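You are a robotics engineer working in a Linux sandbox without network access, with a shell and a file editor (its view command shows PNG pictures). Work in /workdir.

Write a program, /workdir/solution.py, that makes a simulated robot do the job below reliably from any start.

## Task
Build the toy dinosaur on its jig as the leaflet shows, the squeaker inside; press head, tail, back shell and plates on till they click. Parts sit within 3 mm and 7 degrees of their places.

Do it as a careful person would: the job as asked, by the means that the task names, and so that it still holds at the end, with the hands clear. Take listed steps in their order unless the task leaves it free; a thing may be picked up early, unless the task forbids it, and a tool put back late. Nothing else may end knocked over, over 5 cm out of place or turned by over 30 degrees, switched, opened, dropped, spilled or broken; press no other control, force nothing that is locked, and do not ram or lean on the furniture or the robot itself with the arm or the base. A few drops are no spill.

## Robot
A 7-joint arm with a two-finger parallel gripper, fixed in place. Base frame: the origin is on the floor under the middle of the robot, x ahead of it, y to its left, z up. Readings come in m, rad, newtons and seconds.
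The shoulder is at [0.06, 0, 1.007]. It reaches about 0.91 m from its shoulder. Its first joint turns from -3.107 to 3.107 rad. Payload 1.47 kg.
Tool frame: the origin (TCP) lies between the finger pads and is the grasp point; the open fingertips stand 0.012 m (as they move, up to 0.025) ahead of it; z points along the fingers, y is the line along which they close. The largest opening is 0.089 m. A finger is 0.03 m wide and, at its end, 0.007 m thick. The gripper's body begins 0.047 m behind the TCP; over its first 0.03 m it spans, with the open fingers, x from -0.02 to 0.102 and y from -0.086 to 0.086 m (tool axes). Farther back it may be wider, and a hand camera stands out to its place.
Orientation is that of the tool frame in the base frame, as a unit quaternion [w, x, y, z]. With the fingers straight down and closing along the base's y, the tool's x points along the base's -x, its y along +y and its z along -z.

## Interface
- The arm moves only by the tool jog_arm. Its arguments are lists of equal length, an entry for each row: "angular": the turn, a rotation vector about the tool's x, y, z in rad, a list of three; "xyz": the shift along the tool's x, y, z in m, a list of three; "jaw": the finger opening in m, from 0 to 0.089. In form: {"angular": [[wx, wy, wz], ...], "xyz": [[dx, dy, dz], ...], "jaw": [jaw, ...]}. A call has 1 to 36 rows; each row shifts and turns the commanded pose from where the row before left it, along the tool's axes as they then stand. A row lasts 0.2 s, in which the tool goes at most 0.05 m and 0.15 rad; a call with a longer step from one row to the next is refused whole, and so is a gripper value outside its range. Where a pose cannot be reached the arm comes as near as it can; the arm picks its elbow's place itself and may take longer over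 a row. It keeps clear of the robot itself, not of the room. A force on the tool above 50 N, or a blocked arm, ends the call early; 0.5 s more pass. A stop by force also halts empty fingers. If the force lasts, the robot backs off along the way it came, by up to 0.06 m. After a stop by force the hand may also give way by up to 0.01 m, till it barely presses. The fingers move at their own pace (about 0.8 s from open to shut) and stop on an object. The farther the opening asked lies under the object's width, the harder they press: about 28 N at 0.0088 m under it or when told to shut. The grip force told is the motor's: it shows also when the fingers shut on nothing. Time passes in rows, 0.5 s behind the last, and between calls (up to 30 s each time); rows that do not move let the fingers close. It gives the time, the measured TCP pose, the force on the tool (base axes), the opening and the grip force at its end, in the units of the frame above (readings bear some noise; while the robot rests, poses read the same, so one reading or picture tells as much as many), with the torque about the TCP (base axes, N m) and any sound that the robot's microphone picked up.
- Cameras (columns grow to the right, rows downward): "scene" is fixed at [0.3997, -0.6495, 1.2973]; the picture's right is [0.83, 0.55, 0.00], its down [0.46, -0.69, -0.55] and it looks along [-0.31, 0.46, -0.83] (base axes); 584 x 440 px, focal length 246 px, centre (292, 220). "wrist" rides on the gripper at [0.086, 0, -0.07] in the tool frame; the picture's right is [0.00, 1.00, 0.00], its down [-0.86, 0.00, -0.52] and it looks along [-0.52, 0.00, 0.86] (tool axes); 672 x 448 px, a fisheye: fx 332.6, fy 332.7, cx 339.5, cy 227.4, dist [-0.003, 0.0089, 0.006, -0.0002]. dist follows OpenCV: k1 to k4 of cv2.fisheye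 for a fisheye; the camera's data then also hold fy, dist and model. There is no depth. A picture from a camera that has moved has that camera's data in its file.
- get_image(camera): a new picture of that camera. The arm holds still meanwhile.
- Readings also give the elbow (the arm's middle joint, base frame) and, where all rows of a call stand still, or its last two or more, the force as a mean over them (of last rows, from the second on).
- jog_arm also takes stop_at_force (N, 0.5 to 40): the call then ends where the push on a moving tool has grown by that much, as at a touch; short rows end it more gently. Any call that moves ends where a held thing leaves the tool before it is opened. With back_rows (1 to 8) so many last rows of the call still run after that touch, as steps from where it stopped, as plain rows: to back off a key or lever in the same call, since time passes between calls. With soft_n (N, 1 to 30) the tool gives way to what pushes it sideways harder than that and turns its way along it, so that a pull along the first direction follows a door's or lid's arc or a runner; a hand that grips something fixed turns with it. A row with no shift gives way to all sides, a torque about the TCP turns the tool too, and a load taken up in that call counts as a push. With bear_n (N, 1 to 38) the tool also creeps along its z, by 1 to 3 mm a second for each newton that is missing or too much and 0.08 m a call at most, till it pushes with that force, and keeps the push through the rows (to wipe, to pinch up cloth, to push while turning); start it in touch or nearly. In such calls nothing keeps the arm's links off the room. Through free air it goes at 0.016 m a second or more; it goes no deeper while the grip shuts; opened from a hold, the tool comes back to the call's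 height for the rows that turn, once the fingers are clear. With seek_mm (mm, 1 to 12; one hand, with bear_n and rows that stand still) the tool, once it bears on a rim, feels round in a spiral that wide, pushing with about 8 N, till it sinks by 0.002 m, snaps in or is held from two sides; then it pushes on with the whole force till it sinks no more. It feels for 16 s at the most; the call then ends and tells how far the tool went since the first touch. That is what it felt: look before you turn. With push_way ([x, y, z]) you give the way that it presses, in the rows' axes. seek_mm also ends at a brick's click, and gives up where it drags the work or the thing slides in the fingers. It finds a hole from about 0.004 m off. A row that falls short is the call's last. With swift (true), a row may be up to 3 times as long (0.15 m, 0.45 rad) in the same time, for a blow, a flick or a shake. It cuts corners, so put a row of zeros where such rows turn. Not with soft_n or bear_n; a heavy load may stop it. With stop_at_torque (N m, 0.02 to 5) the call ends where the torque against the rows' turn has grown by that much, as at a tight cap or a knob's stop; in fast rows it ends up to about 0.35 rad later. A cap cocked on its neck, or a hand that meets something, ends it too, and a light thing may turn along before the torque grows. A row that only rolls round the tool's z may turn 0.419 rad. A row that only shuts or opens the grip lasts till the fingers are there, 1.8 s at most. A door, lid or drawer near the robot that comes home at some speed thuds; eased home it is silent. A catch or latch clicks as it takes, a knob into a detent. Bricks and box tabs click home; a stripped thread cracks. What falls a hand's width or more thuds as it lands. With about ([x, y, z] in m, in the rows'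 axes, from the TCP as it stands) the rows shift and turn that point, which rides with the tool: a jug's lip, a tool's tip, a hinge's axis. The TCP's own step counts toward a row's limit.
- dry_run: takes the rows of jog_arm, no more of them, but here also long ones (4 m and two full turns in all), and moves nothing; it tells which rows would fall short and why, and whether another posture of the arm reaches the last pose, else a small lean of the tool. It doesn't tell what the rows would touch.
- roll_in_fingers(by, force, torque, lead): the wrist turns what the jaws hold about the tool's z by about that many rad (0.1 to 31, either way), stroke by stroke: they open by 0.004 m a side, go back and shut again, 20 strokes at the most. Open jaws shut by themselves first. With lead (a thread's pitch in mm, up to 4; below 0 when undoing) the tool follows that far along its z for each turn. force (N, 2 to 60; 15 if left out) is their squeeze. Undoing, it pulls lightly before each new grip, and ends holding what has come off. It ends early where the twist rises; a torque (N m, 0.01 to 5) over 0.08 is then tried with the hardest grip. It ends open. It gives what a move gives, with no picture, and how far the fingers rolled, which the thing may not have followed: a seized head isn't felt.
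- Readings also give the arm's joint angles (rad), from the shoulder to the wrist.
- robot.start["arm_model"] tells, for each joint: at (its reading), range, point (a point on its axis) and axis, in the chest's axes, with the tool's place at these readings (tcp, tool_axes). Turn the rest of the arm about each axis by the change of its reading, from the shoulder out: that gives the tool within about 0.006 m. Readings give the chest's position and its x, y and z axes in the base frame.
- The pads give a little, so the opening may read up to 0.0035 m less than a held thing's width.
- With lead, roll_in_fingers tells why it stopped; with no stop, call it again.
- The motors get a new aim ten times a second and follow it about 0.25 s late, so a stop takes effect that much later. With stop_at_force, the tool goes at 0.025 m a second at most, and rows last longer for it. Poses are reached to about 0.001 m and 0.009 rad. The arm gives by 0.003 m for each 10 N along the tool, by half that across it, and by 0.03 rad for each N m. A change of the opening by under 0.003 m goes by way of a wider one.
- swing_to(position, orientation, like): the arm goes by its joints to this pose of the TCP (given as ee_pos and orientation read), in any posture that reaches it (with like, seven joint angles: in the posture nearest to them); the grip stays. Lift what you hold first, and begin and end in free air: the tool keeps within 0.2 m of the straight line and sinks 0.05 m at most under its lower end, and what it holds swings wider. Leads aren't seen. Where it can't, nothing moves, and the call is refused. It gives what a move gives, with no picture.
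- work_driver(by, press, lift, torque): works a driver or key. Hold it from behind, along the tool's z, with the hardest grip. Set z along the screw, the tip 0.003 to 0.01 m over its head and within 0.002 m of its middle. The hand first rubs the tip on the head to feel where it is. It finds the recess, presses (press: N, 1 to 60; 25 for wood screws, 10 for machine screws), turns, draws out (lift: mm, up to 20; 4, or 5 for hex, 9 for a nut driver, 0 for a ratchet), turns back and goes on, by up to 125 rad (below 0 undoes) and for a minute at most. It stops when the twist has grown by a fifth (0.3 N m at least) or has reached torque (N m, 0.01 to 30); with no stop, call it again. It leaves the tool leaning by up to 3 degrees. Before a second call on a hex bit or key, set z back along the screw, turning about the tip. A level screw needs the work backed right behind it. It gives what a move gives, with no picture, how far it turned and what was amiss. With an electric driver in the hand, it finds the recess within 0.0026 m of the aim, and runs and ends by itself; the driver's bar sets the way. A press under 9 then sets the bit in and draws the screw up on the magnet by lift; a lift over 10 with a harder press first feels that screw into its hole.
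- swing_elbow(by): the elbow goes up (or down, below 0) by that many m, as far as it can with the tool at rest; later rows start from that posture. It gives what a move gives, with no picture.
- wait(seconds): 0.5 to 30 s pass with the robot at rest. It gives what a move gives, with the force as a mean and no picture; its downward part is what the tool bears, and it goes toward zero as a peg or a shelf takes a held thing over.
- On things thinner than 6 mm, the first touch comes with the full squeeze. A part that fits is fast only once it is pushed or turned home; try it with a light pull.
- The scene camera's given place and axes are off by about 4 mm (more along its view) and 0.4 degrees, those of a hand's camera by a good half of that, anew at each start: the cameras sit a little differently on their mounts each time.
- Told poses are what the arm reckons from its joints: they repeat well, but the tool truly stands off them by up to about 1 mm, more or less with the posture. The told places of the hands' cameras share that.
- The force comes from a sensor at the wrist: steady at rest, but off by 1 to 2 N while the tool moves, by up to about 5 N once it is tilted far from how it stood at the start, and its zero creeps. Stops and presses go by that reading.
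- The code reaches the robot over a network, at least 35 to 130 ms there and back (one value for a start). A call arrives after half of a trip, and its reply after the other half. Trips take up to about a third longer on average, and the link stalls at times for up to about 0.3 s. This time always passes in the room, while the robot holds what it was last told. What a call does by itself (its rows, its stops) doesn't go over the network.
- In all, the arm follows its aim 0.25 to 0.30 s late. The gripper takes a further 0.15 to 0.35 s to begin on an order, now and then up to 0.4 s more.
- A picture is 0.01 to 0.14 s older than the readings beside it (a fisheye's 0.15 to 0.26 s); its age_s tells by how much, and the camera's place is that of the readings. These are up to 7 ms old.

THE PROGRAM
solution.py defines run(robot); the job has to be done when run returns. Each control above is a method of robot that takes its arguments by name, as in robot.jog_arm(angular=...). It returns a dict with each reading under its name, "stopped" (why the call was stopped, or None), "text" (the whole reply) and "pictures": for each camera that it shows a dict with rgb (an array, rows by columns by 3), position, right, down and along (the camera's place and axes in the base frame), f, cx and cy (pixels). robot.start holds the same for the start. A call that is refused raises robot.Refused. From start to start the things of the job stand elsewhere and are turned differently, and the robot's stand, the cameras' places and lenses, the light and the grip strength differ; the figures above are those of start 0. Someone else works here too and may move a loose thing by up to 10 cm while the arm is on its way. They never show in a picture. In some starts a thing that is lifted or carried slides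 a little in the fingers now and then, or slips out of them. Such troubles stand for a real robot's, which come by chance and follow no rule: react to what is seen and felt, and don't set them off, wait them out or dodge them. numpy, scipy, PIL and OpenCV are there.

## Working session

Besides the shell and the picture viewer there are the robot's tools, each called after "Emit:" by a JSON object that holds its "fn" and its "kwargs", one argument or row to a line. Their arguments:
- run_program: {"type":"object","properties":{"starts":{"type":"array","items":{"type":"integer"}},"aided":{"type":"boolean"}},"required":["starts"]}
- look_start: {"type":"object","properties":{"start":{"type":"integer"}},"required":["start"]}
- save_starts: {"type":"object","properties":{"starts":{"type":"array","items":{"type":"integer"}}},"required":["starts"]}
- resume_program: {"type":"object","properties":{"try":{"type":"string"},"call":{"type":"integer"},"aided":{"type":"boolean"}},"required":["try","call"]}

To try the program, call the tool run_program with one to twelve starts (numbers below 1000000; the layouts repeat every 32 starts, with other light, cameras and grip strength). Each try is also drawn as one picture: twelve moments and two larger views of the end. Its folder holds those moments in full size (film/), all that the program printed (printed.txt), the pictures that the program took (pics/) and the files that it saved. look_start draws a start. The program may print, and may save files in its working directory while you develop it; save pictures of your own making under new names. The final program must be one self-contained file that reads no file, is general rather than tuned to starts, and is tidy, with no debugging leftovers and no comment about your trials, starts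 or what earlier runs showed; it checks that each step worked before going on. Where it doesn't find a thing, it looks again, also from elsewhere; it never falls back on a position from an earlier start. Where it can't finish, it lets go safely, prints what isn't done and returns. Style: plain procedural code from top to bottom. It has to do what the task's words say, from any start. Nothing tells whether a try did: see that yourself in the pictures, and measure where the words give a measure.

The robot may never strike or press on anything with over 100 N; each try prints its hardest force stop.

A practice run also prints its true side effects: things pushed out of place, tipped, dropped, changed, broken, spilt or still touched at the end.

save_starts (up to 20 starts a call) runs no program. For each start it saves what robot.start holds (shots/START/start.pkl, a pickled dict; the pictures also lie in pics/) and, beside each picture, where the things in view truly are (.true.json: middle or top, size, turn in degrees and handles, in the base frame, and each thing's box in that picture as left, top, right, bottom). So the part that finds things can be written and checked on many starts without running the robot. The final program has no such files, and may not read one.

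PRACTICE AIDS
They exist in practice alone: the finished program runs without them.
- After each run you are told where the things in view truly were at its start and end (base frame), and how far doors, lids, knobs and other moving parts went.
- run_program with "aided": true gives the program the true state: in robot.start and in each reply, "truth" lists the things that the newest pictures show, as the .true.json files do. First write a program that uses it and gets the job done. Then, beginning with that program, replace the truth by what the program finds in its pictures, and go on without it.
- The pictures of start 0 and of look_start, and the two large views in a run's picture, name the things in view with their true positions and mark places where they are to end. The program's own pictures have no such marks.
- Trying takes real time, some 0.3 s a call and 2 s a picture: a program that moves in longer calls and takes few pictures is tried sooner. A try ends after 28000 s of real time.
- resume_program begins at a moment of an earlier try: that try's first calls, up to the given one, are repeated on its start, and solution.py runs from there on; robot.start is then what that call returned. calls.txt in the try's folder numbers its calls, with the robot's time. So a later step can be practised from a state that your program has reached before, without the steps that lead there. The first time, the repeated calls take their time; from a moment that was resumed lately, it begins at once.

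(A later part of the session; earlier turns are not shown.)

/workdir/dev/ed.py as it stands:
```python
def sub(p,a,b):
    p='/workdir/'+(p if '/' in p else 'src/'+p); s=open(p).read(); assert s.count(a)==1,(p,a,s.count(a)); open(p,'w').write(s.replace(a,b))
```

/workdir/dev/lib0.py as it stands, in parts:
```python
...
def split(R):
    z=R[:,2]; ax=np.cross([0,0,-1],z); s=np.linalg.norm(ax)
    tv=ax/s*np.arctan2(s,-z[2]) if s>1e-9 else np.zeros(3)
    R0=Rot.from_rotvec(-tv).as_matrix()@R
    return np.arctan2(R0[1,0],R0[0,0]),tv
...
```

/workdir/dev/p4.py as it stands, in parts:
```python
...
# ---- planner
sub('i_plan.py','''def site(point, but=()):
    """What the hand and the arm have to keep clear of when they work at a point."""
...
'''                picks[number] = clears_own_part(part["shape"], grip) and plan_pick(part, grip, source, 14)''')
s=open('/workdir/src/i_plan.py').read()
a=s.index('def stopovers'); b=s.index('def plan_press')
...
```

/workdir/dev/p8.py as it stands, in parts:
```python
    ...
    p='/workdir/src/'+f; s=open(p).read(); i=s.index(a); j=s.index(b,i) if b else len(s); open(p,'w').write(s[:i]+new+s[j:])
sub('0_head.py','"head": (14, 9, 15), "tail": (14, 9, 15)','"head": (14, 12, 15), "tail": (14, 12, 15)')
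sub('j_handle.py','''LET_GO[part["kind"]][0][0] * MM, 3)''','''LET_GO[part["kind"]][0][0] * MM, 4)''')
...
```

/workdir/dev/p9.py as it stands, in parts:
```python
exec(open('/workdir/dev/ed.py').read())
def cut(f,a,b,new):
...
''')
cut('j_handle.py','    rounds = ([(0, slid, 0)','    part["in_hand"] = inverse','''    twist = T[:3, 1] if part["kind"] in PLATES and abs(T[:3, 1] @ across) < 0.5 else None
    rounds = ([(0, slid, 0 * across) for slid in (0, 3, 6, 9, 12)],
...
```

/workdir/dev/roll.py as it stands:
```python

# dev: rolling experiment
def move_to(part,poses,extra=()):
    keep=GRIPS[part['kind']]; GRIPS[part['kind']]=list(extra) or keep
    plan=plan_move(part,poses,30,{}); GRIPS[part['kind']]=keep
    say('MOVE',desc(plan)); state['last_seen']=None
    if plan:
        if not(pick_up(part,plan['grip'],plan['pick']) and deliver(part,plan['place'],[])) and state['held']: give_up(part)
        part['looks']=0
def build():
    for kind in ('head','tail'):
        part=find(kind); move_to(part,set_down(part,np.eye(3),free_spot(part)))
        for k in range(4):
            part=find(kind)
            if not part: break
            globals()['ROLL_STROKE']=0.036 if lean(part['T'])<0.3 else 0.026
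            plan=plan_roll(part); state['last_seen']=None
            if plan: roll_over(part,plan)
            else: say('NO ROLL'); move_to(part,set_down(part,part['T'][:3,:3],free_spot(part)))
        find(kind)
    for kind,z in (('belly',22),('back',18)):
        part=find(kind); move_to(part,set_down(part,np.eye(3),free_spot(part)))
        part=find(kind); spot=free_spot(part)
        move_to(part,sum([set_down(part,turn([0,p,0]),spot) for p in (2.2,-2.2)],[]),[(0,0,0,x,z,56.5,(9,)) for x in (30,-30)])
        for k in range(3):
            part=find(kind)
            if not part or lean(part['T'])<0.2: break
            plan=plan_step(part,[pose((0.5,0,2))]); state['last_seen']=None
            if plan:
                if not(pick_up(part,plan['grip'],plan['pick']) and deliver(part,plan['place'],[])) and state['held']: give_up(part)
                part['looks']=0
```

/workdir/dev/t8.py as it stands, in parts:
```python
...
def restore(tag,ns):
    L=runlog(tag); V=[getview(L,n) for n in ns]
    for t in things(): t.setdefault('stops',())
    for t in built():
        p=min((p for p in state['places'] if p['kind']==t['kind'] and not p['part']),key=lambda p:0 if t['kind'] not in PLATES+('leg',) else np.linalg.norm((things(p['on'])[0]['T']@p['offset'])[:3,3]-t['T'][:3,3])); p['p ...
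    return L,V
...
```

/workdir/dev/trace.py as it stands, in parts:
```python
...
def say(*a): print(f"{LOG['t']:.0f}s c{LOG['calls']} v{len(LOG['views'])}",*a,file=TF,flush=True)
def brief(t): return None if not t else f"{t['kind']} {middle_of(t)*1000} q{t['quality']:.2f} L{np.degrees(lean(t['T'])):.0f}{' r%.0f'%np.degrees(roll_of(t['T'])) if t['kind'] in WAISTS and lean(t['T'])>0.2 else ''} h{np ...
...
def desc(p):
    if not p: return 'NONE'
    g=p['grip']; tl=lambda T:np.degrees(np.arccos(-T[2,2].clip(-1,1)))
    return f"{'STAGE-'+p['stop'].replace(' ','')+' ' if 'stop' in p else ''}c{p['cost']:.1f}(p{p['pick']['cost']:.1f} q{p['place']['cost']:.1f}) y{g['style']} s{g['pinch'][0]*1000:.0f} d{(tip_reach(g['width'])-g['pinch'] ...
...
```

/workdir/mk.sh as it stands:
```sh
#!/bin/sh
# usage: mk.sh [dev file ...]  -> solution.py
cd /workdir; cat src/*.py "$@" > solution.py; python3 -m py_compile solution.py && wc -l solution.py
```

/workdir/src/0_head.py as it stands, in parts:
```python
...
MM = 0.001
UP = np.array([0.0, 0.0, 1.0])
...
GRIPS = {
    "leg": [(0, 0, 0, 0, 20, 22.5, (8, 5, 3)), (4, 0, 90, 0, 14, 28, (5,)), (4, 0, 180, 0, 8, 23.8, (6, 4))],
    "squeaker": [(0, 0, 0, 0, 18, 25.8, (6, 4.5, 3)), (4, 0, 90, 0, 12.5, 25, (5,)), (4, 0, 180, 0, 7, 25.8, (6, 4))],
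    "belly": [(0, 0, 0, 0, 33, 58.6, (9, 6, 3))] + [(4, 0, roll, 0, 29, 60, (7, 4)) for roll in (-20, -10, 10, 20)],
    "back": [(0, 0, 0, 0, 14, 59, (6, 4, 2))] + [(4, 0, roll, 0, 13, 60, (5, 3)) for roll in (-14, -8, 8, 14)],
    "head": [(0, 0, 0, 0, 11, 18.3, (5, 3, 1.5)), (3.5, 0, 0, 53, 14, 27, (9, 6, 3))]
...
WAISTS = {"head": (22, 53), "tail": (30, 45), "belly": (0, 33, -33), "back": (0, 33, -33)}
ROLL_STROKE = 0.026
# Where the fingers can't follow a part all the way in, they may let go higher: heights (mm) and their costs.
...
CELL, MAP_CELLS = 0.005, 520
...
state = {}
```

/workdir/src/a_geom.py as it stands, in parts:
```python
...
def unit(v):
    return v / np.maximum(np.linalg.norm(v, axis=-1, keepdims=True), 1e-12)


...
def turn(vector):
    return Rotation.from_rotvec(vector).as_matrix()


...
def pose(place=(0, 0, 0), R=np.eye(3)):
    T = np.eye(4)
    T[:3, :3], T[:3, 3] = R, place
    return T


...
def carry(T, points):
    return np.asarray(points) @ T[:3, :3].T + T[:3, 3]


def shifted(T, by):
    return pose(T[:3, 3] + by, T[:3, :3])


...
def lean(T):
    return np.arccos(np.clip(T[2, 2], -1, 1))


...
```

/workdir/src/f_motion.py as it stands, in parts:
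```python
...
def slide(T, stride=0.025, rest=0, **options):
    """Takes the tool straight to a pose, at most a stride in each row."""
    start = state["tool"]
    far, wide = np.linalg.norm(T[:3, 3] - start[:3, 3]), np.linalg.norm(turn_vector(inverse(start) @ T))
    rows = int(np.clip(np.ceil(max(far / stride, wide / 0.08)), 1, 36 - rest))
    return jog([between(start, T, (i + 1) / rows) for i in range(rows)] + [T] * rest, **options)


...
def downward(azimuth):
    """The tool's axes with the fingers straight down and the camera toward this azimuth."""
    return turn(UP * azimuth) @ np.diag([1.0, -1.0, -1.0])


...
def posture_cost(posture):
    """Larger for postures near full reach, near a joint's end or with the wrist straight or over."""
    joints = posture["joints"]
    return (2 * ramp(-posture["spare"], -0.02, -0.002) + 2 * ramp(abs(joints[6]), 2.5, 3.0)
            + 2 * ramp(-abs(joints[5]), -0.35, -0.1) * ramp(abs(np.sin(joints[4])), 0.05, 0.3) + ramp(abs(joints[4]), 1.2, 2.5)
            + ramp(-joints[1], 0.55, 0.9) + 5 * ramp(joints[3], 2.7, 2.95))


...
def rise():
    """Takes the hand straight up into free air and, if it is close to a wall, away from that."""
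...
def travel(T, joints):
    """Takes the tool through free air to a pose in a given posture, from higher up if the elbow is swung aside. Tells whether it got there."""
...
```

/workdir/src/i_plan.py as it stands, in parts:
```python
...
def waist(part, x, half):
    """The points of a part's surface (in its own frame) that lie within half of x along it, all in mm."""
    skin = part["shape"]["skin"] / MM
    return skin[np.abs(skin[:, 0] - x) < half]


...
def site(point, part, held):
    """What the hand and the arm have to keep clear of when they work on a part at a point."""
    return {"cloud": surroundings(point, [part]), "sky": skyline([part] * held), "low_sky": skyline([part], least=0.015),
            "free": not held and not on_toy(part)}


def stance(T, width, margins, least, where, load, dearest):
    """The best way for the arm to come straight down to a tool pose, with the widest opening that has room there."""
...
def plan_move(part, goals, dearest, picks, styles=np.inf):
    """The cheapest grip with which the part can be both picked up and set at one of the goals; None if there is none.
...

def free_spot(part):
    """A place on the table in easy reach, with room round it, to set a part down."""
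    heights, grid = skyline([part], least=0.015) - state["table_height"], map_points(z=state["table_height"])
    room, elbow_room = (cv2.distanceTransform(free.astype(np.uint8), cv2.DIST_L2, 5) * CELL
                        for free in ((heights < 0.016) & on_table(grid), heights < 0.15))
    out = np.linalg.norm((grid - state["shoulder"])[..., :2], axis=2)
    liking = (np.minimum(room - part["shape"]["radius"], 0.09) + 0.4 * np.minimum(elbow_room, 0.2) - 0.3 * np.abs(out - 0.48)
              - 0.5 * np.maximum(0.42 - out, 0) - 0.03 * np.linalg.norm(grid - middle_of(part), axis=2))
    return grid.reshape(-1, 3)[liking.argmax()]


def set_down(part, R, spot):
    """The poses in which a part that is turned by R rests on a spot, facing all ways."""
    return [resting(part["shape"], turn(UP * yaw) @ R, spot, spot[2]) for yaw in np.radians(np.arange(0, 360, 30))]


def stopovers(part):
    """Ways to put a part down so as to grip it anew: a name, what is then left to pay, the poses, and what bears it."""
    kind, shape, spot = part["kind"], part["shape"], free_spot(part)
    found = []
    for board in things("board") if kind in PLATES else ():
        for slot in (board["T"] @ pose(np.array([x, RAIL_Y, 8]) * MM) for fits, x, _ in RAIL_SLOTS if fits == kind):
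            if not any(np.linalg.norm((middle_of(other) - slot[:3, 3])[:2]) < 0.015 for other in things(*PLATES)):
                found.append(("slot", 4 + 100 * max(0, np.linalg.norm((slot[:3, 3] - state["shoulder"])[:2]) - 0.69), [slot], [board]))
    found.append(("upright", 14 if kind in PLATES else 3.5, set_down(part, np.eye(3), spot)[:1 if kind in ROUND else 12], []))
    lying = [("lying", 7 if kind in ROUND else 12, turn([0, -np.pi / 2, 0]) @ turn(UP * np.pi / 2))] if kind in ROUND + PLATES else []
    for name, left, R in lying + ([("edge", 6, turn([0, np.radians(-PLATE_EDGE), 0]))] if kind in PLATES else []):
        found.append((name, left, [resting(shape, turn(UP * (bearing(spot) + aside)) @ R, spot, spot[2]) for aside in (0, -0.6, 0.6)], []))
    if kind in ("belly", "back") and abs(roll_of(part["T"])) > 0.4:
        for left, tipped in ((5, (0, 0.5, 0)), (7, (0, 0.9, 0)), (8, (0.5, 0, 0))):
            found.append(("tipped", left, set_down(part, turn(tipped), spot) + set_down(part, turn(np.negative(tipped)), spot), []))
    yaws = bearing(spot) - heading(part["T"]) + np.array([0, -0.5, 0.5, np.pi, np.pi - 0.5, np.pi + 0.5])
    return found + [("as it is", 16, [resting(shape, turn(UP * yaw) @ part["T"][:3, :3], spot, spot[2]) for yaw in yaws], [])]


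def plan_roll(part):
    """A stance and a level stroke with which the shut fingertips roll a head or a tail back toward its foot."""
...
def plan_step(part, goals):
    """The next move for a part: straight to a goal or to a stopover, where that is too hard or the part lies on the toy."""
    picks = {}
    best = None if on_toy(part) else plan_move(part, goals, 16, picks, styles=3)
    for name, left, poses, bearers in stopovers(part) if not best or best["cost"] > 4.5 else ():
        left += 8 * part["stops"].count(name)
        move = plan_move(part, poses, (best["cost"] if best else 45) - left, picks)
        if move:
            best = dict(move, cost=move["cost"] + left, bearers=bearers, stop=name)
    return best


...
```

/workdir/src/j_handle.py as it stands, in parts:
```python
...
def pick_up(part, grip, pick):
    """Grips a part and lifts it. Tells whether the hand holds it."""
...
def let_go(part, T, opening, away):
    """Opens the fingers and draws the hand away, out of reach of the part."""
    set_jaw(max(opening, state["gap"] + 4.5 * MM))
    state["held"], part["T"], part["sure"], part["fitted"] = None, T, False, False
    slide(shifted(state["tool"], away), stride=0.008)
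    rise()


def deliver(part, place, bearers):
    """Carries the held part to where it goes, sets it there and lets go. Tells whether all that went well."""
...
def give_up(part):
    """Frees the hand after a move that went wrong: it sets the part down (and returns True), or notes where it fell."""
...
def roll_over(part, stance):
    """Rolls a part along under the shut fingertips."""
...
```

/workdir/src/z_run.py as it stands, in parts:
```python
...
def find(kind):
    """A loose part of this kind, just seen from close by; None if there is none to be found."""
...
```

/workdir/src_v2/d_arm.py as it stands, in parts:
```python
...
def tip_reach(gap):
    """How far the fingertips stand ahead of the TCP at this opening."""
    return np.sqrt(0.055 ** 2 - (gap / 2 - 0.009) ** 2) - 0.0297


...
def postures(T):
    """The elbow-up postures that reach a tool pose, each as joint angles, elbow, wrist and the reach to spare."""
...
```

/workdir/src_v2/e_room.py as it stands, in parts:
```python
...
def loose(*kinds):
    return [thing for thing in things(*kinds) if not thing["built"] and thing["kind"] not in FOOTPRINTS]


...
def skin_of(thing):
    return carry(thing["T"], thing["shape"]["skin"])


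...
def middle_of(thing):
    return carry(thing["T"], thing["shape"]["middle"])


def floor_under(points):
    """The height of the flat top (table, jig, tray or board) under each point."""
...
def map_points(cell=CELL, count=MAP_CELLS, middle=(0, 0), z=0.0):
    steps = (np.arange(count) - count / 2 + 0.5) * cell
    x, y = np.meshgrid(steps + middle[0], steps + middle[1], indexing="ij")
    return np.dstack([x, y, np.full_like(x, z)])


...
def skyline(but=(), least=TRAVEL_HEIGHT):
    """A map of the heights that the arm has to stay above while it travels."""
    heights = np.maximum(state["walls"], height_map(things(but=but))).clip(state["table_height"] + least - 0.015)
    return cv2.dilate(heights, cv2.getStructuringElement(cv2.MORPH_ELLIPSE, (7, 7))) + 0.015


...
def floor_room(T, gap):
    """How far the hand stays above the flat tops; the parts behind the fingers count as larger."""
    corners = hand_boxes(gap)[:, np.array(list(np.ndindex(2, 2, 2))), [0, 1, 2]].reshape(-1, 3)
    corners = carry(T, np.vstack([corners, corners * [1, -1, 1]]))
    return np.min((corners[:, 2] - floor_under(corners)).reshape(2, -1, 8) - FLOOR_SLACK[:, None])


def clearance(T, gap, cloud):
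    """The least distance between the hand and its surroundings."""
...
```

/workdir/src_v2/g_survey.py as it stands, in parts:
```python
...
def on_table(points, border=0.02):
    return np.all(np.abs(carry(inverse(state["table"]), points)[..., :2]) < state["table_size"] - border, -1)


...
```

```bash
cd /workdir && cat > /tmp/e4.py <<'EOF'
exec(open('/workdir/dev/ed.py').read())
s=open('/workdir/src/i_plan.py').read()
a=s.index('def free_spot('); b=s.index('def set_down(')
s=s[:a]+'''def free_spots(part):
    """Three places on the table in easy reach, with room round them, to set a part down; the best first."""
    heights, grid = skyline([part], least=0.015) - state["table_height"], map_points(z=state["table_height"])
    room, elbow_room = (cv2.distanceTransform(free.astype(np.uint8), cv2.DIST_L2, 5) * CELL
                        for free in ((heights < 0.016) & on_table(grid), heights < 0.15))
    out, spots = np.linalg.norm((grid - state["shoulder"])[..., :2], axis=2), []
    liking = (np.minimum(room - part["shape"]["radius"], 0.08) + 0.3 * np.minimum(elbow_room, 0.2) - 0.2 * np.abs(out - 0.48)
              - 0.6 * (np.abs(out - 0.52) - 0.1).clip(0) - 0.03 * np.linalg.norm(grid - middle_of(part), axis=2) - (room < 0.03))
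    for _ in range(3):
        spots.append(grid.reshape(-1, 3)[liking.argmax()])
        liking[np.linalg.norm(grid - spots[-1], axis=2) < 0.14] = -9
    return spots


'''+s[b:]
open('/workdir/src/i_plan.py','w').write(s)
sub('i_plan.py','''def stopovers(part):''','''def stopovers(part, spot):''')
sub('i_plan.py','''    kind, shape, spot = part["kind"], part["shape"], free_spot(part)
    found = []
''','''    kind, shape, found = part["kind"], part["shape"], []
''')
sub('i_plan.py','''    for name, left, poses, bearers in stopovers(part) if not best or best["cost"] > 4.5 else ():
        left += 8 * part["stops"].count(name)
        move = plan_move(part, poses, (best["cost"] if best else 45) - left, picks)
        if move:
            best = dict(move, cost=move["cost"] + left, bearers=bearers, stop=name)
    return best''','''    for rank, spot in enumerate(free_spots(part)):
        for name, left, poses, bearers in stopovers(part, spot) if not best or best["cost"] > (18 if rank else 4.5) else ():
            left += 8 * part["stops"].count(name) + rank + 30 * (name == "as it is" and np.linalg.norm(spot - middle_of(part)) < 0.07)
            move = plan_move(part, poses, (best["cost"] if best else 45) - left, picks)
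            if move:
                best = dict(move, cost=move["cost"] + left, bearers=bearers, stop=name)
    return best''')
sub('j_handle.py','free_spot(part)','free_spots(part)[0]')
sub('0_head.py','ROLL_STROKE = 0.026','ROLL_STROKE = 0.023')
open('/workdir/dev/roll.py','w').write('''

# dev: rolling experiment
def move_to(part,poses,extra=(),dear=30):
    keep=GRIPS[part['kind']]; GRIPS[part['kind']]=list(extra) or keep
    plan=plan_move(part,poses,dear,{}); GRIPS[part['kind']]=keep
    say('MOVE',desc(plan)); state['last_seen']=None
    return plan
def dump(part,roll):
    spot=free_spots(part)[0]; plan=move_to(part,set_down(part,np.eye(3),spot))
    if plan and pick_up(part,plan['grip'],plan['pick']) and travel(plan['place']['above'],plan['place']['joints']):
        rise(); slide(shifted(state['tool'],UP*0.05)); T=state['tool']@part['in_hand']
        R=turn(T[:3,0]*roll); tool=pose(state['tool'][:3,3],R@state['tool'][:3,:3]); slide(tool)
        slide(shifted(tool,-UP*(floor_room(tool,0.04)-0.006)),stop_at_force=5); say('DUMP',(state['tool']@part['in_hand'])[:3,3]*1000)
        let_go(part,state['tool']@part['in_hand'],0.035,-0.04*state['tool'][:3,2]); part['looks']=0
def build():
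    for k in range(4):
        part=find('head')
        if not part: return
        dump(part,1.2*(-1)**k)
        for k in range(4):
            part=find('head')
            if not part: return
            if lean(part['T'])<0.3: break
            plan=plan_roll(part); state['last_seen']=None
            if plan: roll_over(part,plan)
            else:
                say('NO ROLL'); plan=plan_step(part,[pose((0.5,0,2))])
                if plan and not(pick_up(part,plan['grip'],plan['pick']) and deliver(part,plan['place'],[])) and state['held']: give_up(part)
LIMIT=800
''')
EOF
python3 /tmp/e4.py; grep -n "free_spot(" src/*.py dev/*.py | head; ./mk.sh dev/trace.py dev/roll.py
```

```text
dev/p4.py:275:    kind, shape, spot = part["kind"], part["shape"], free_spot(part)
dev/p5.py:129:        spot, grip = free_spot(part), {"in_hand": part["in_hand"], "width": state["gap"]}
2273 solution.py
```

Emit:
{"fn": "run_program", "kwargs": {
  "starts": [172,174,179],
  "aided": true
}}

```text
start 172: the program ran to its end; ended at 701 s after 359 calls; force stops 0; side effects: none; picture: runs/028_start172/film.png
truly, at the start (base frame, m): figure jig middle [0.46, -0.145, 0.75], turned -90.0 degrees; cream belly shell middle [0.313, 0.175, 0.759], turned 78.0 degrees; dinosaur leg middle [0.544, -0.316, 0.76], turned -120.0 degrees; dinosaur leg middle [0.337, -0.137, 0.754], turned -136.0 degrees; dinosaur leg middle [0.603, -0.276, 0.754], turned -61.0 degrees; dinosaur leg middle [0.416, -0.412, 0.76], turned -79.0 degrees; black squeaker middle [0.636, -0.399, 0.752], turned 87.0 degrees; dinosaur head middle [0.321, -0.078, 0.755], turned 9.0 degrees; dinosaur tail middle [0.636, 0.15, 0.755], turned -102.0 degrees; teal back shell middle [0.486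, 0.256, 0.765], turned -157.0 degrees; small red back plate middle [0.621, -0.211, 0.754], turned -127.0 degrees; medium red back plate middle [0.554, -0.259, 0.758], turned -92.0 degrees; large red back plate middle [0.518, -0.405, 0.769], turned -90.0 degrees; medium red back plate middle [0.474, -0.46, 0.764], turned 38.0 degrees; small red back plate middle [0.501, -0.588, 0.754], turned 142.0 degrees; tray of dinosaur shells middle [0.472, 0.154, 0.747], turned -88.0 degrees
truly, at the end (base frame, m): figure jig middle [0.46, -0.145, 0.75], turned -90.0 degrees; cream belly shell middle [0.313, 0.175, 0.759], turned 78.0 degrees; dinosaur leg middle [0.544, -0.316, 0.76], turned -120.0 degrees; dinosaur leg middle [0.337, -0.137, 0.754], turned -136.0 degrees; dinosaur leg middle [0.603, -0.276, 0.754], turned -61.0 degrees; dinosaur leg middle [0.416, -0.412, 0.76], turned -79.0 degrees; black squeaker middle [0.636, -0.399, 0.752], turned 87.0 degrees; dinosaur head middle [0.617, -0.087, 0.755], turned -13.0 degrees; dinosaur tail middle [0.636, 0.15, 0.755], turned -102.0 degrees; teal back shell middle [0.486, 0.256, 0.765], turned -157.0 degrees; small red back plate middle [0.615, -0.22, 0.747], turned -128.0 degrees; medium red back plate middle [0.554, -0.259, 0.758], turned -92.0 degrees; large red back plate middle [0.518, -0.405, 0.769], turned -90.0 degrees; medium red back plate middle [0.474, -0.46, 0.764], turned 38.0 degrees; small red back plate middle [0.501, -0.588, 0.754], turned 142.0 degrees; tray of dinosaur shells middle [0.472, 0.154, 0.747], turned -88.0 degrees
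Not done, not in place: leg, leg, leg, leg, belly, squeaker, head, tail, back, small plate, medium plate, large plate, medium plate, small plate

start 174: the program ran to its end; ended at 386 s after 231 calls; force stops 0; side effects: none; picture: runs/028_start174/film.png
truly, at the start (base frame, m): figure jig middle [0.46, -0.095, 0.75], turned -90.0 degrees; cream belly shell middle [0.388, 0.124, 0.763], turned 12.0 degrees; dinosaur leg middle [0.364, -0.15, 0.754], turned -127.0 degrees; dinosaur leg middle [0.533, -0.237, 0.754], turned -155.0 degrees; dinosaur leg middle [0.581, -0.028, 0.754], turned 65.0 degrees; dinosaur leg middle [0.602, -0.242, 0.754], turned -45.0 degrees; black squeaker middle [0.479, -0.233, 0.752], turned -85.0 degrees; dinosaur head middle [0.301, 0.248, 0.755], turned 70.0 degrees; dinosaur tail middle [0.642, 0.258, 0.755], turned 131.0 degrees; teal back shell middle [0.457, 0.288, 0.766], turned -111.0 degrees; small red back plate middle [0.485, -0.326, 0.76], turned -109.0 degrees; medium red back plate middle [0.585, -0.437, 0.758], turned -24.0 degrees; large red back plate middle [0.518, -0.355, 0.769], turned -90.0 degrees; medium red back plate middle [0.581, -0.538, 0.758], turned -80.0 degrees; small red back plate middle [0.469, -0.395, 0.76], turned -143.0 degrees; white parts board middle [0.46, -0.355, 0.749], turned -90.0 degrees
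truly, at the end (base frame, m): figure jig middle [0.46, -0.095, 0.75], turned -90.0 degrees; cream belly shell middle [0.388, 0.124, 0.763], turned 12.0 degrees; dinosaur leg middle [0.364, -0.15, 0.754], turned -127.0 degrees; dinosaur leg middle [0.533, -0.237, 0.754], turned -155.0 degrees; dinosaur leg middle [0.581, -0.028, 0.754], turned 65.0 degrees; dinosaur leg middle [0.602, -0.248, 0.754], turned -38.0 degrees; black squeaker middle [0.479, -0.233, 0.752], turned -85.0 degrees; dinosaur head middle [0.626, -0.102, 0.755], turned 0.0 degrees; dinosaur tail middle [0.642, 0.258, 0.755], turned 131.0 degrees; teal back shell middle [0.457, 0.288, 0.766], turned -111.0 degrees; small red back plate middle [0.485, -0.326, 0.76], turned -109.0 degrees; medium red back plate middle [0.585, -0.437, 0.758], turned -24.0 degrees; large red back plate middle [0.518, -0.355, 0.769], turned -90.0 degrees; medium red back plate middle [0.581, -0.538, 0.758], turned -80.0 degrees; small red back plate middle [0.469, -0.395, 0.76], turned -143.0 degrees; dinosaur leaflet middle [0.817, -0.136, 0.873], turned -86.0 degrees
Not done, not in place: leg, leg, leg, leg, belly, squeaker, head, tail, back, small plate, medium plate, large plate, medium plate, small plate

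start 179: the program ran to its end; ended at 554 s after 336 calls; force stops 0; side effects: none; picture: runs/028_start179/film.png
truly, at the start (base frame, m): figure jig middle [0.46, -0.095, 0.75], turned -90.0 degrees; cream belly shell middle [0.406, 0.188, 0.763], turned -90.0 degrees; dinosaur leg middle [0.498, -0.598, 0.754], turned -70.0 degrees; dinosaur leg middle [0.483, -0.502, 0.754], turned 145.0 degrees; dinosaur leg middle [0.641, -0.247, 0.754], turned -108.0 degrees; dinosaur leg middle [0.645, -0.508, 0.754], turned -91.0 degrees; black squeaker middle [0.575, -0.043, 0.752], turned -131.0 degrees; dinosaur head middle [0.342, -0.169, 0.755], turned 46.0 degrees; dinosaur tail middle [0.398, 0.29, 0.759], turned -174.0 degrees; teal back shell middle [0.501, 0.257, 0.765], turned -92.0 degrees; small red back plate middle [0.487, -0.238, 0.754], turned 135.0 degrees; medium red back plate middle [0.638, -0.172, 0.758], turned 161.0 degrees; large red back plate middle [0.518, -0.355, 0.769], turned -90.0 degrees; medium red back plate middle [0.538, -0.527, 0.758], turned -88.0 degrees; small red back plate middle [0.593, -0.5, 0.754], turned -122.0 degrees; white parts board middle [0.46, -0.355, 0.749], turned -90.0 degrees
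truly, at the end (base frame, m): figure jig middle [0.46, -0.095, 0.75], turned -90.0 degrees; cream belly shell middle [0.406, 0.188, 0.763], turned -90.0 degrees; dinosaur leg middle [0.498, -0.598, 0.754], turned -70.0 degrees; dinosaur leg middle [0.483, -0.502, 0.754], turned 145.0 degrees; dinosaur leg middle [0.641, -0.247, 0.754], turned -108.0 degrees; dinosaur leg middle [0.645, -0.508, 0.754], turned -91.0 degrees; black squeaker middle [0.575, -0.043, 0.752], turned -131.0 degrees; dinosaur head middle [0.378, -0.536, 0.755], turned -63.0 degrees; dinosaur tail middle [0.398, 0.29, 0.759], turned -174.0 degrees; teal back shell middle [0.501, 0.257, 0.765], turned -92.0 degrees; small red back plate middle [0.487, -0.238, 0.754], turned 135.0 degrees; medium red back plate middle [0.638, -0.172, 0.758], turned 161.0 degrees; large red back plate middle [0.518, -0.355, 0.769], turned -90.0 degrees; medium red back plate middle [0.538, -0.527, 0.758], turned -88.0 degrees; small red back plate middle [0.593, -0.5, 0.754], turned -122.0 degrees; white parts board middle [0.46, -0.355, 0.749], turned -90.0 degrees
Not done, not in place: leg, leg, leg, leg, belly, squeaker, head, tail, back, small plate, medium plate, large plate, medium plate, small plate
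```

```bash
cd /workdir; for s in 172 174 179; do echo == $s; grep -E "inspect|roll|ROLL|DUMP|plan_step|pick_up False|STOPPED|HEARD|NOROUTE|FAILED|END" runs/028_start$s/trace.txt | sed -E 's/\[[^]]*\] r0\.[0-9]+ -> //; s/ c[0-9]+ v/ v/; s/truth [a-z]*\[[^]]*\]//g; s/inspect [a-z]+ //; s/views . //; s/\.[0-9] +/ /g' | cut -c1-90 | head -40 | paste -sd'|' ; done
```

```text
== 172
67s v11 head [321 -77 754.8] q0.84 L0 h-170  L0|75s v12 pick_up False gap -1.0/18.3|83s v14 head [350 -85.  754.9] q0.83 L0 h-169  L0|118s v15 DUMP [ 652 -128 785.4]|134s v17 head [ 657 -109 754.2] q0.88 L64 r64 h154  L64|141s v19 head [ 657 -109 753.1] q0.82 L66 r66 h153  L64|154s v21 head [ 657 -109 753.9] q0.76 L71 r71 h154  L64|174s v21 roll_over  3N:6 moved 22 F[0.7, 1.1, 3.2]|182s v23 head [ 647 -129 754.9] q0.83 L0 h153  L0|209s v24 DUMP [ 623 -157 810.1]|222s v26 head [ 631 -163 751.6] q0.79 L84 r84 h113  L86|230s v28 head [ 632.  -164 750.8] q0.78 L88 r88 h113  L86|244s v30 head [ 631 -163 752.8] q0.81 L86 r86 h113  L86|244s v30 NO ROLL|244s v30 plan_step head STAGE-asitis c22.2(p0 q0.0) y5 s0 d9 t3/3 m7|304s v34 back [486 256 765.2] q0.80 L0 h23  L0|312s v36 tail [636 150 752.9] q0.79 L0 h-102  L0|322s v38 leg [ 544 -315 759.8] q0.79 L1 h-118  L0|338s v40 leg [ 416 -411.   759.9] q0.72 L0 h3  L0|382s v46 leg [ 603 -274 754. ] q0.80 L1 h-90  L0|394s v48 leg [ 337 -135 753.7] q0.80 L1 h83  L0|402s v50 leg [ 337 -136 753.9] q0.80 L0 h9  L0|418s v53 None views 3|433s v56 None views 3|444s v58 leg [ 545 -316.   759.2] q0.80 L1 h3  L0|460s v60 head [ 315 -401 751.3] q0.79 L86 r86 h122  L86|478s v60 roll_over  3N:4 moved 22 F[0.2, -0.1, 0.3]|486s v62 head [ 295 -415 754.9] q0.86 L0 h123  L0|511s v63 DUMP [ 360 -423 784.5]|526s v65 head [ 332 -410 752.3] q0.86 L85 r-85 h135  L86|533s v67 head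 [ 332 -410 750.6] q0.82 L88 r-88 h135  L86|544s v69 head [ 332 -410 752.7] q0.85 L86 r-86 h135  L86|544s v69 NO ROLL|544s v69 plan_step head STAGE-asitis c22.2(p0 q0.0) y5 s0 d9 t3/3 m7|645s v77 leg [ 337 -135 753.9] q0.81 L0 h-3  L0|660s v80 None views 3|670s v82 head [ 614.  -110 751.3] q0.85 L87 r-87 h169  L86|689s v82 roll_over  3N:4 moved 22 F[1.0, -0.2, 0.7]|697s v84 head [617 -85 755. ] q0.84 L0 h167  L0|701s v84 END cpu 216.592704642 MB 349 []
== 174
60s v11 head [300 247 754.8] q0.84 L0 h-110  L0|87s v12 DUMP [ 623 -176 819.5]|88s v12 HEARD thud|100s v14 head [ 639 -181 753.7] q0.91 L64 r64 h129  L64|107s v16 head [ 639 -182.   752.5] q0.87 L65 r65 h129  L64|118s v18 head [ 638 -181 754.1] q0.88 L65 r65 h129  L64|136s v18 roll_over  3N:6 moved 21 F[1.4, 0.7, 4.5]|143s v20 head [ 621 -195 754.9] q0.84 L0 h130  L0|167s v21 DUMP [ 653 -126.   783. ]|182s v23 head [ 631 -105 754.8] q0.86 L0 h156  L0|189s v25 head [ 631 -106 754.8] q0.84 L0 h156  L0|205s v27 head [ 631 -106 754.8] q0.86 L0 h156  L0|229s v28 DUMP [ 649 -166 785.5]|244s v30 head [ 625.  -153 750. ] q0.80 L91 r91 h-170  L64|254s v32 head [ 624 -154 752.6] q0.87 L65 r65 h-171  L64|273s v34 head [ 625 -153 754.9] q0.87 L64 r64 h-171  L64|288s v34 roll_over  3N:5 moved 21 F[-0.2, 1.5, 4.0]|295s v36 head [ 628 -174 754.8] q0.88 L0 h-171  L0|320s v37 DUMP [ 648 -106 785.7]|335s v39 head [ 627 -126 752.2] q0.85 L84 r-84 h-179  L86|343s v41 head [ 627 -127 750.2] q0.80 L85 r-85 h-178  L86|359s v43 head [ 627.  -126 752.2] q0.85 L85 r-85 h-179  L86|376s v43 roll_over  3N:5 moved 22 F[0.1, 0.2, -0.1]|383s v45 head [ 625 -102 754.9] q0.87 L0 h-179  L0|386s v45 END cpu 85.95471403 MB 354 []
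== 179
63s v11 head [ 342 -167 754.9] q0.88 L0 h-133  L0|90s v12 DUMP [ 360 -385 784.3]|107s v14 head [ 331 -399 754.9] q0.87 L0 h-130  L0|113s v16 head [ 330 -400 754.7] q0.81 L0 h-130  L0|120s v18 head [ 331 -400.   754.9] q0.88 L0 h-130  L0|147s v19 DUMP [ 354 -376.   784.3]|164s v21 head [ 327 -384 753.6] q0.90 L65 r-65 h-174  L64|171s v23 head [ 327.  -384 752. ] q0.87 L65 r-65 h-174  L64|179s v25 head [ 327 -385.   754.6] q0.90 L64 r-64 h-174  L64|196s v25 roll_over  3N:6 moved 22 F[-0.2, -1.2, 4.0]|204s v27 head [ 325 -360 754.9] q0.87 L0 h-174  L0|230s v28 DUMP [ 310 -449 789.7]|242s v30 head [ 285 -454 754.8] q0.88 L0 h98  L0|249s v32 head [ 285 -454 754.7] q0.85 L0 h98  L0|256s v34 head [ 285 -453 754.9] q0.89 L0 h98  L0|281s v35 DUMP [ 361 -426 784.2]|295s v37 head [ 334 -412 752.2] q0.86 L86 r-86 h114  L86|304s v39 head [ 333 -412 750.8] q0.83 L87 r-87 h114  L86|313s v41 head [ 334 -412 752.4] q0.87 L85 r-85 h114  L86|313s v41 NO ROLL|313s v41 plan_step head STAGE-asitis c22.2(p0 q0.0) y5 s0 d9 t4/4 m7|369s v45 back [500 259 765.1] q0.77 L0 h89  L0|386s v47 leg [ 641 -245 753.4] q0.79 L2 h3  L0|398s v49 leg [ 498 -596 753.9] q0.85 L0 h-7  L0|404s v51 leg [ 645 -506 754. ] q0.81 L1 h86  L0|412s v53 leg [ 483 -500 753.9] q0.79 L1 h45  L0|453s v59 tail [398 292 756.9] q0.76 L0 h-174  L0|466s v62 None views 3|479s v65 None views 3|495s v68 None views 3|512s v71 None views 3|526s v73 head [ 356 -547 751.3] q0.86 L85 r-85 h118  L86|542s v73 roll_over  3N:4 moved 23 F[0.4, 1.5, 3.9]|549s v75 head [ 378 -534 754.9] q0.85 L0 h118  L0|554s v75 END cpu 121.53487895 MB 352 []
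```

```bash
cd /workdir && cat > /tmp/v.py <<'EOF'
exec(open('/workdir/dev/t8.py').read().split("if __name__")[0])
for tag,n in (('028_start179',41),('028_start172',69),('028_start172',30)):
    L,V=restore(tag,[n]); part=max(loose('head'),key=quality_of); print(brief(part),plan_roll(part) is not None)
    T, skin = part["T"], skin_of(part)
    points = carry(T, waist(part, WAISTS[part["kind"]][0], 7) * MM)
    top, where = np.append(points.mean(0)[:2], points[:, 2].max()), site(middle_of(part), part, False)
    others = cKDTree(where["cloud"][where["cloud"][:, 2] > skin[:, 2].min() + 2.5 * MM, :3])
    across = unit(np.cross(UP, T[:3, 0]))
    for way in (way for way in (across, -across) if way @ T[:3, 2] < 0.35 and where["free"]):
        rolled = np.vstack([skin + far * way for far in (0.01, 0.02)])
        print(np.ptp(floor_under(rolled)), others.query(rolled)[0].min())
        for tilt in (0, 0.35, -0.35):
            for R in (turn(way * tilt) @ downward(np.arctan2(way[1], way[0]) + yaw) for yaw in (0, np.pi)):
                tool = pose(top - 11 * MM * way - R[:, 2] * (tip_reach(0) + 7 * MM * abs(tilt)), R)
                print(tilt,[(round(clearance(shifted(tool,far*way),0,where['cloud'])*1000,1),[round(float(posture_cost(p)),1) for p in postures(shifted(tool,far*way))],(stance(shifted(tool, far * way), 0, ((0, 0),), 2 * MM, where, np.zeros((0, 3)), 3) or {}).get('cost')) for far in (0, ROLL_STROKE)])
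EOF
OMP_NUM_THREADS=1 python3 /tmp/v.py
```

```text
head [ 334.2 -412.3  752.4] q0.87 L85 h114 False
0.005863429838225076 0.0002760023108235912
0 [(np.float64(20.7), [0.0], np.float64(1.7763568394002506e-16)), (np.float64(14.8), [0.0], np.float64(1.7763568394002506e-16))]
0 [(np.float64(20.7), [0.0], np.float64(1.7763568394002506e-16)), (np.float64(14.8), [0.0], np.float64(1.7763568394002506e-16))]
0.35 [(np.float64(20.6), [0.0], np.float64(0.09800000000000024)), (np.float64(14.7), [0.0], np.float64(0.09800000000000024))]
0.35 [(np.float64(20.6), [0.0], np.float64(0.09800000000000024)), (np.float64(14.7), [0.0], np.float64(0.09800000000000024))]
-0.35 [(np.float64(20.6), [2.0, 1.0], np.float64(1.0980000000000003)), (np.float64(17.2), [1.8, 1.0], np.float64(1.0980000000000003))]
-0.35 [(np.float64(20.6), [1.0, 2.0], np.float64(1.0980000000000003)), (np.float64(17.2), [1.0, 1.8], np.float64(1.0980000000000003))]
head [ 332.1 -410.6  752.7] q0.85 L86 h135 False
0.005892792088767584 0.0005317933558287363
0 [(np.float64(21.1), [0.0], np.float64(0.0)), (np.float64(15.8), [0.0], np.float64(0.0))]
0 [(np.float64(21.1), [0.0], np.float64(0.0)), (np.float64(15.8), [0.0], np.float64(0.0))]
0.35 [(np.float64(21.0), [0.0], np.float64(0.09800000000000006)), (np.float64(15.6), [0.0], np.float64(0.09800000000000006))]
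0.35 [(np.float64(21.0), [0.0], np.float64(0.09800000000000006)), (np.float64(15.6), [0.0], np.float64(0.09800000000000006))]
-0.35 [(np.float64(21.0), [1.9, 1.0], np.float64(1.098)), (np.float64(21.0), [2.0, 1.0], np.float64(1.098))]
-0.35 [(np.float64(21.0), [1.0, 1.9], np.float64(1.098)), (np.float64(21.0), [1.0, 2.0], np.float64(1.098))]
head [ 631.4 -163.5  752.8] q0.81 L86 h113 False
0.0 7.30499693885725e-05
0 [(np.float64(21.3), [0.0], np.float64(0.0)), (np.float64(19.5), [0.0], np.float64(0.0))]
0 [(np.float64(5.0), [0.0], np.float64(0.1863754242658615)), (np.float64(19.5), [0.0], np.float64(0.0))]
0.35 [(np.float64(21.2), [1.0, 1.9], np.float64(1.098)), (np.float64(21.2), [1.0, 1.9], np.float64(1.098))]
0.35 [(np.float64(14.6), [0.0, 2.2], np.float64(0.09800000000000006)), (np.float64(21.2), [0.0, 2.3], np.float64(0.09800000000000006))]
-0.35 [(np.float64(21.2), [0.0], np.float64(0.09800000000000006)), (np.float64(16.5), [0.0], np.float64(0.09800000000000006))]
-0.35 [(np.float64(-5.1), [0.0], None), (np.float64(16.5), [0.0], np.float64(0.09800000000000006))]
```

```bash
cd /workdir && cp -r src src_v3 && ./mk.sh dev/trace.py
```

```text
2243 solution.py
```

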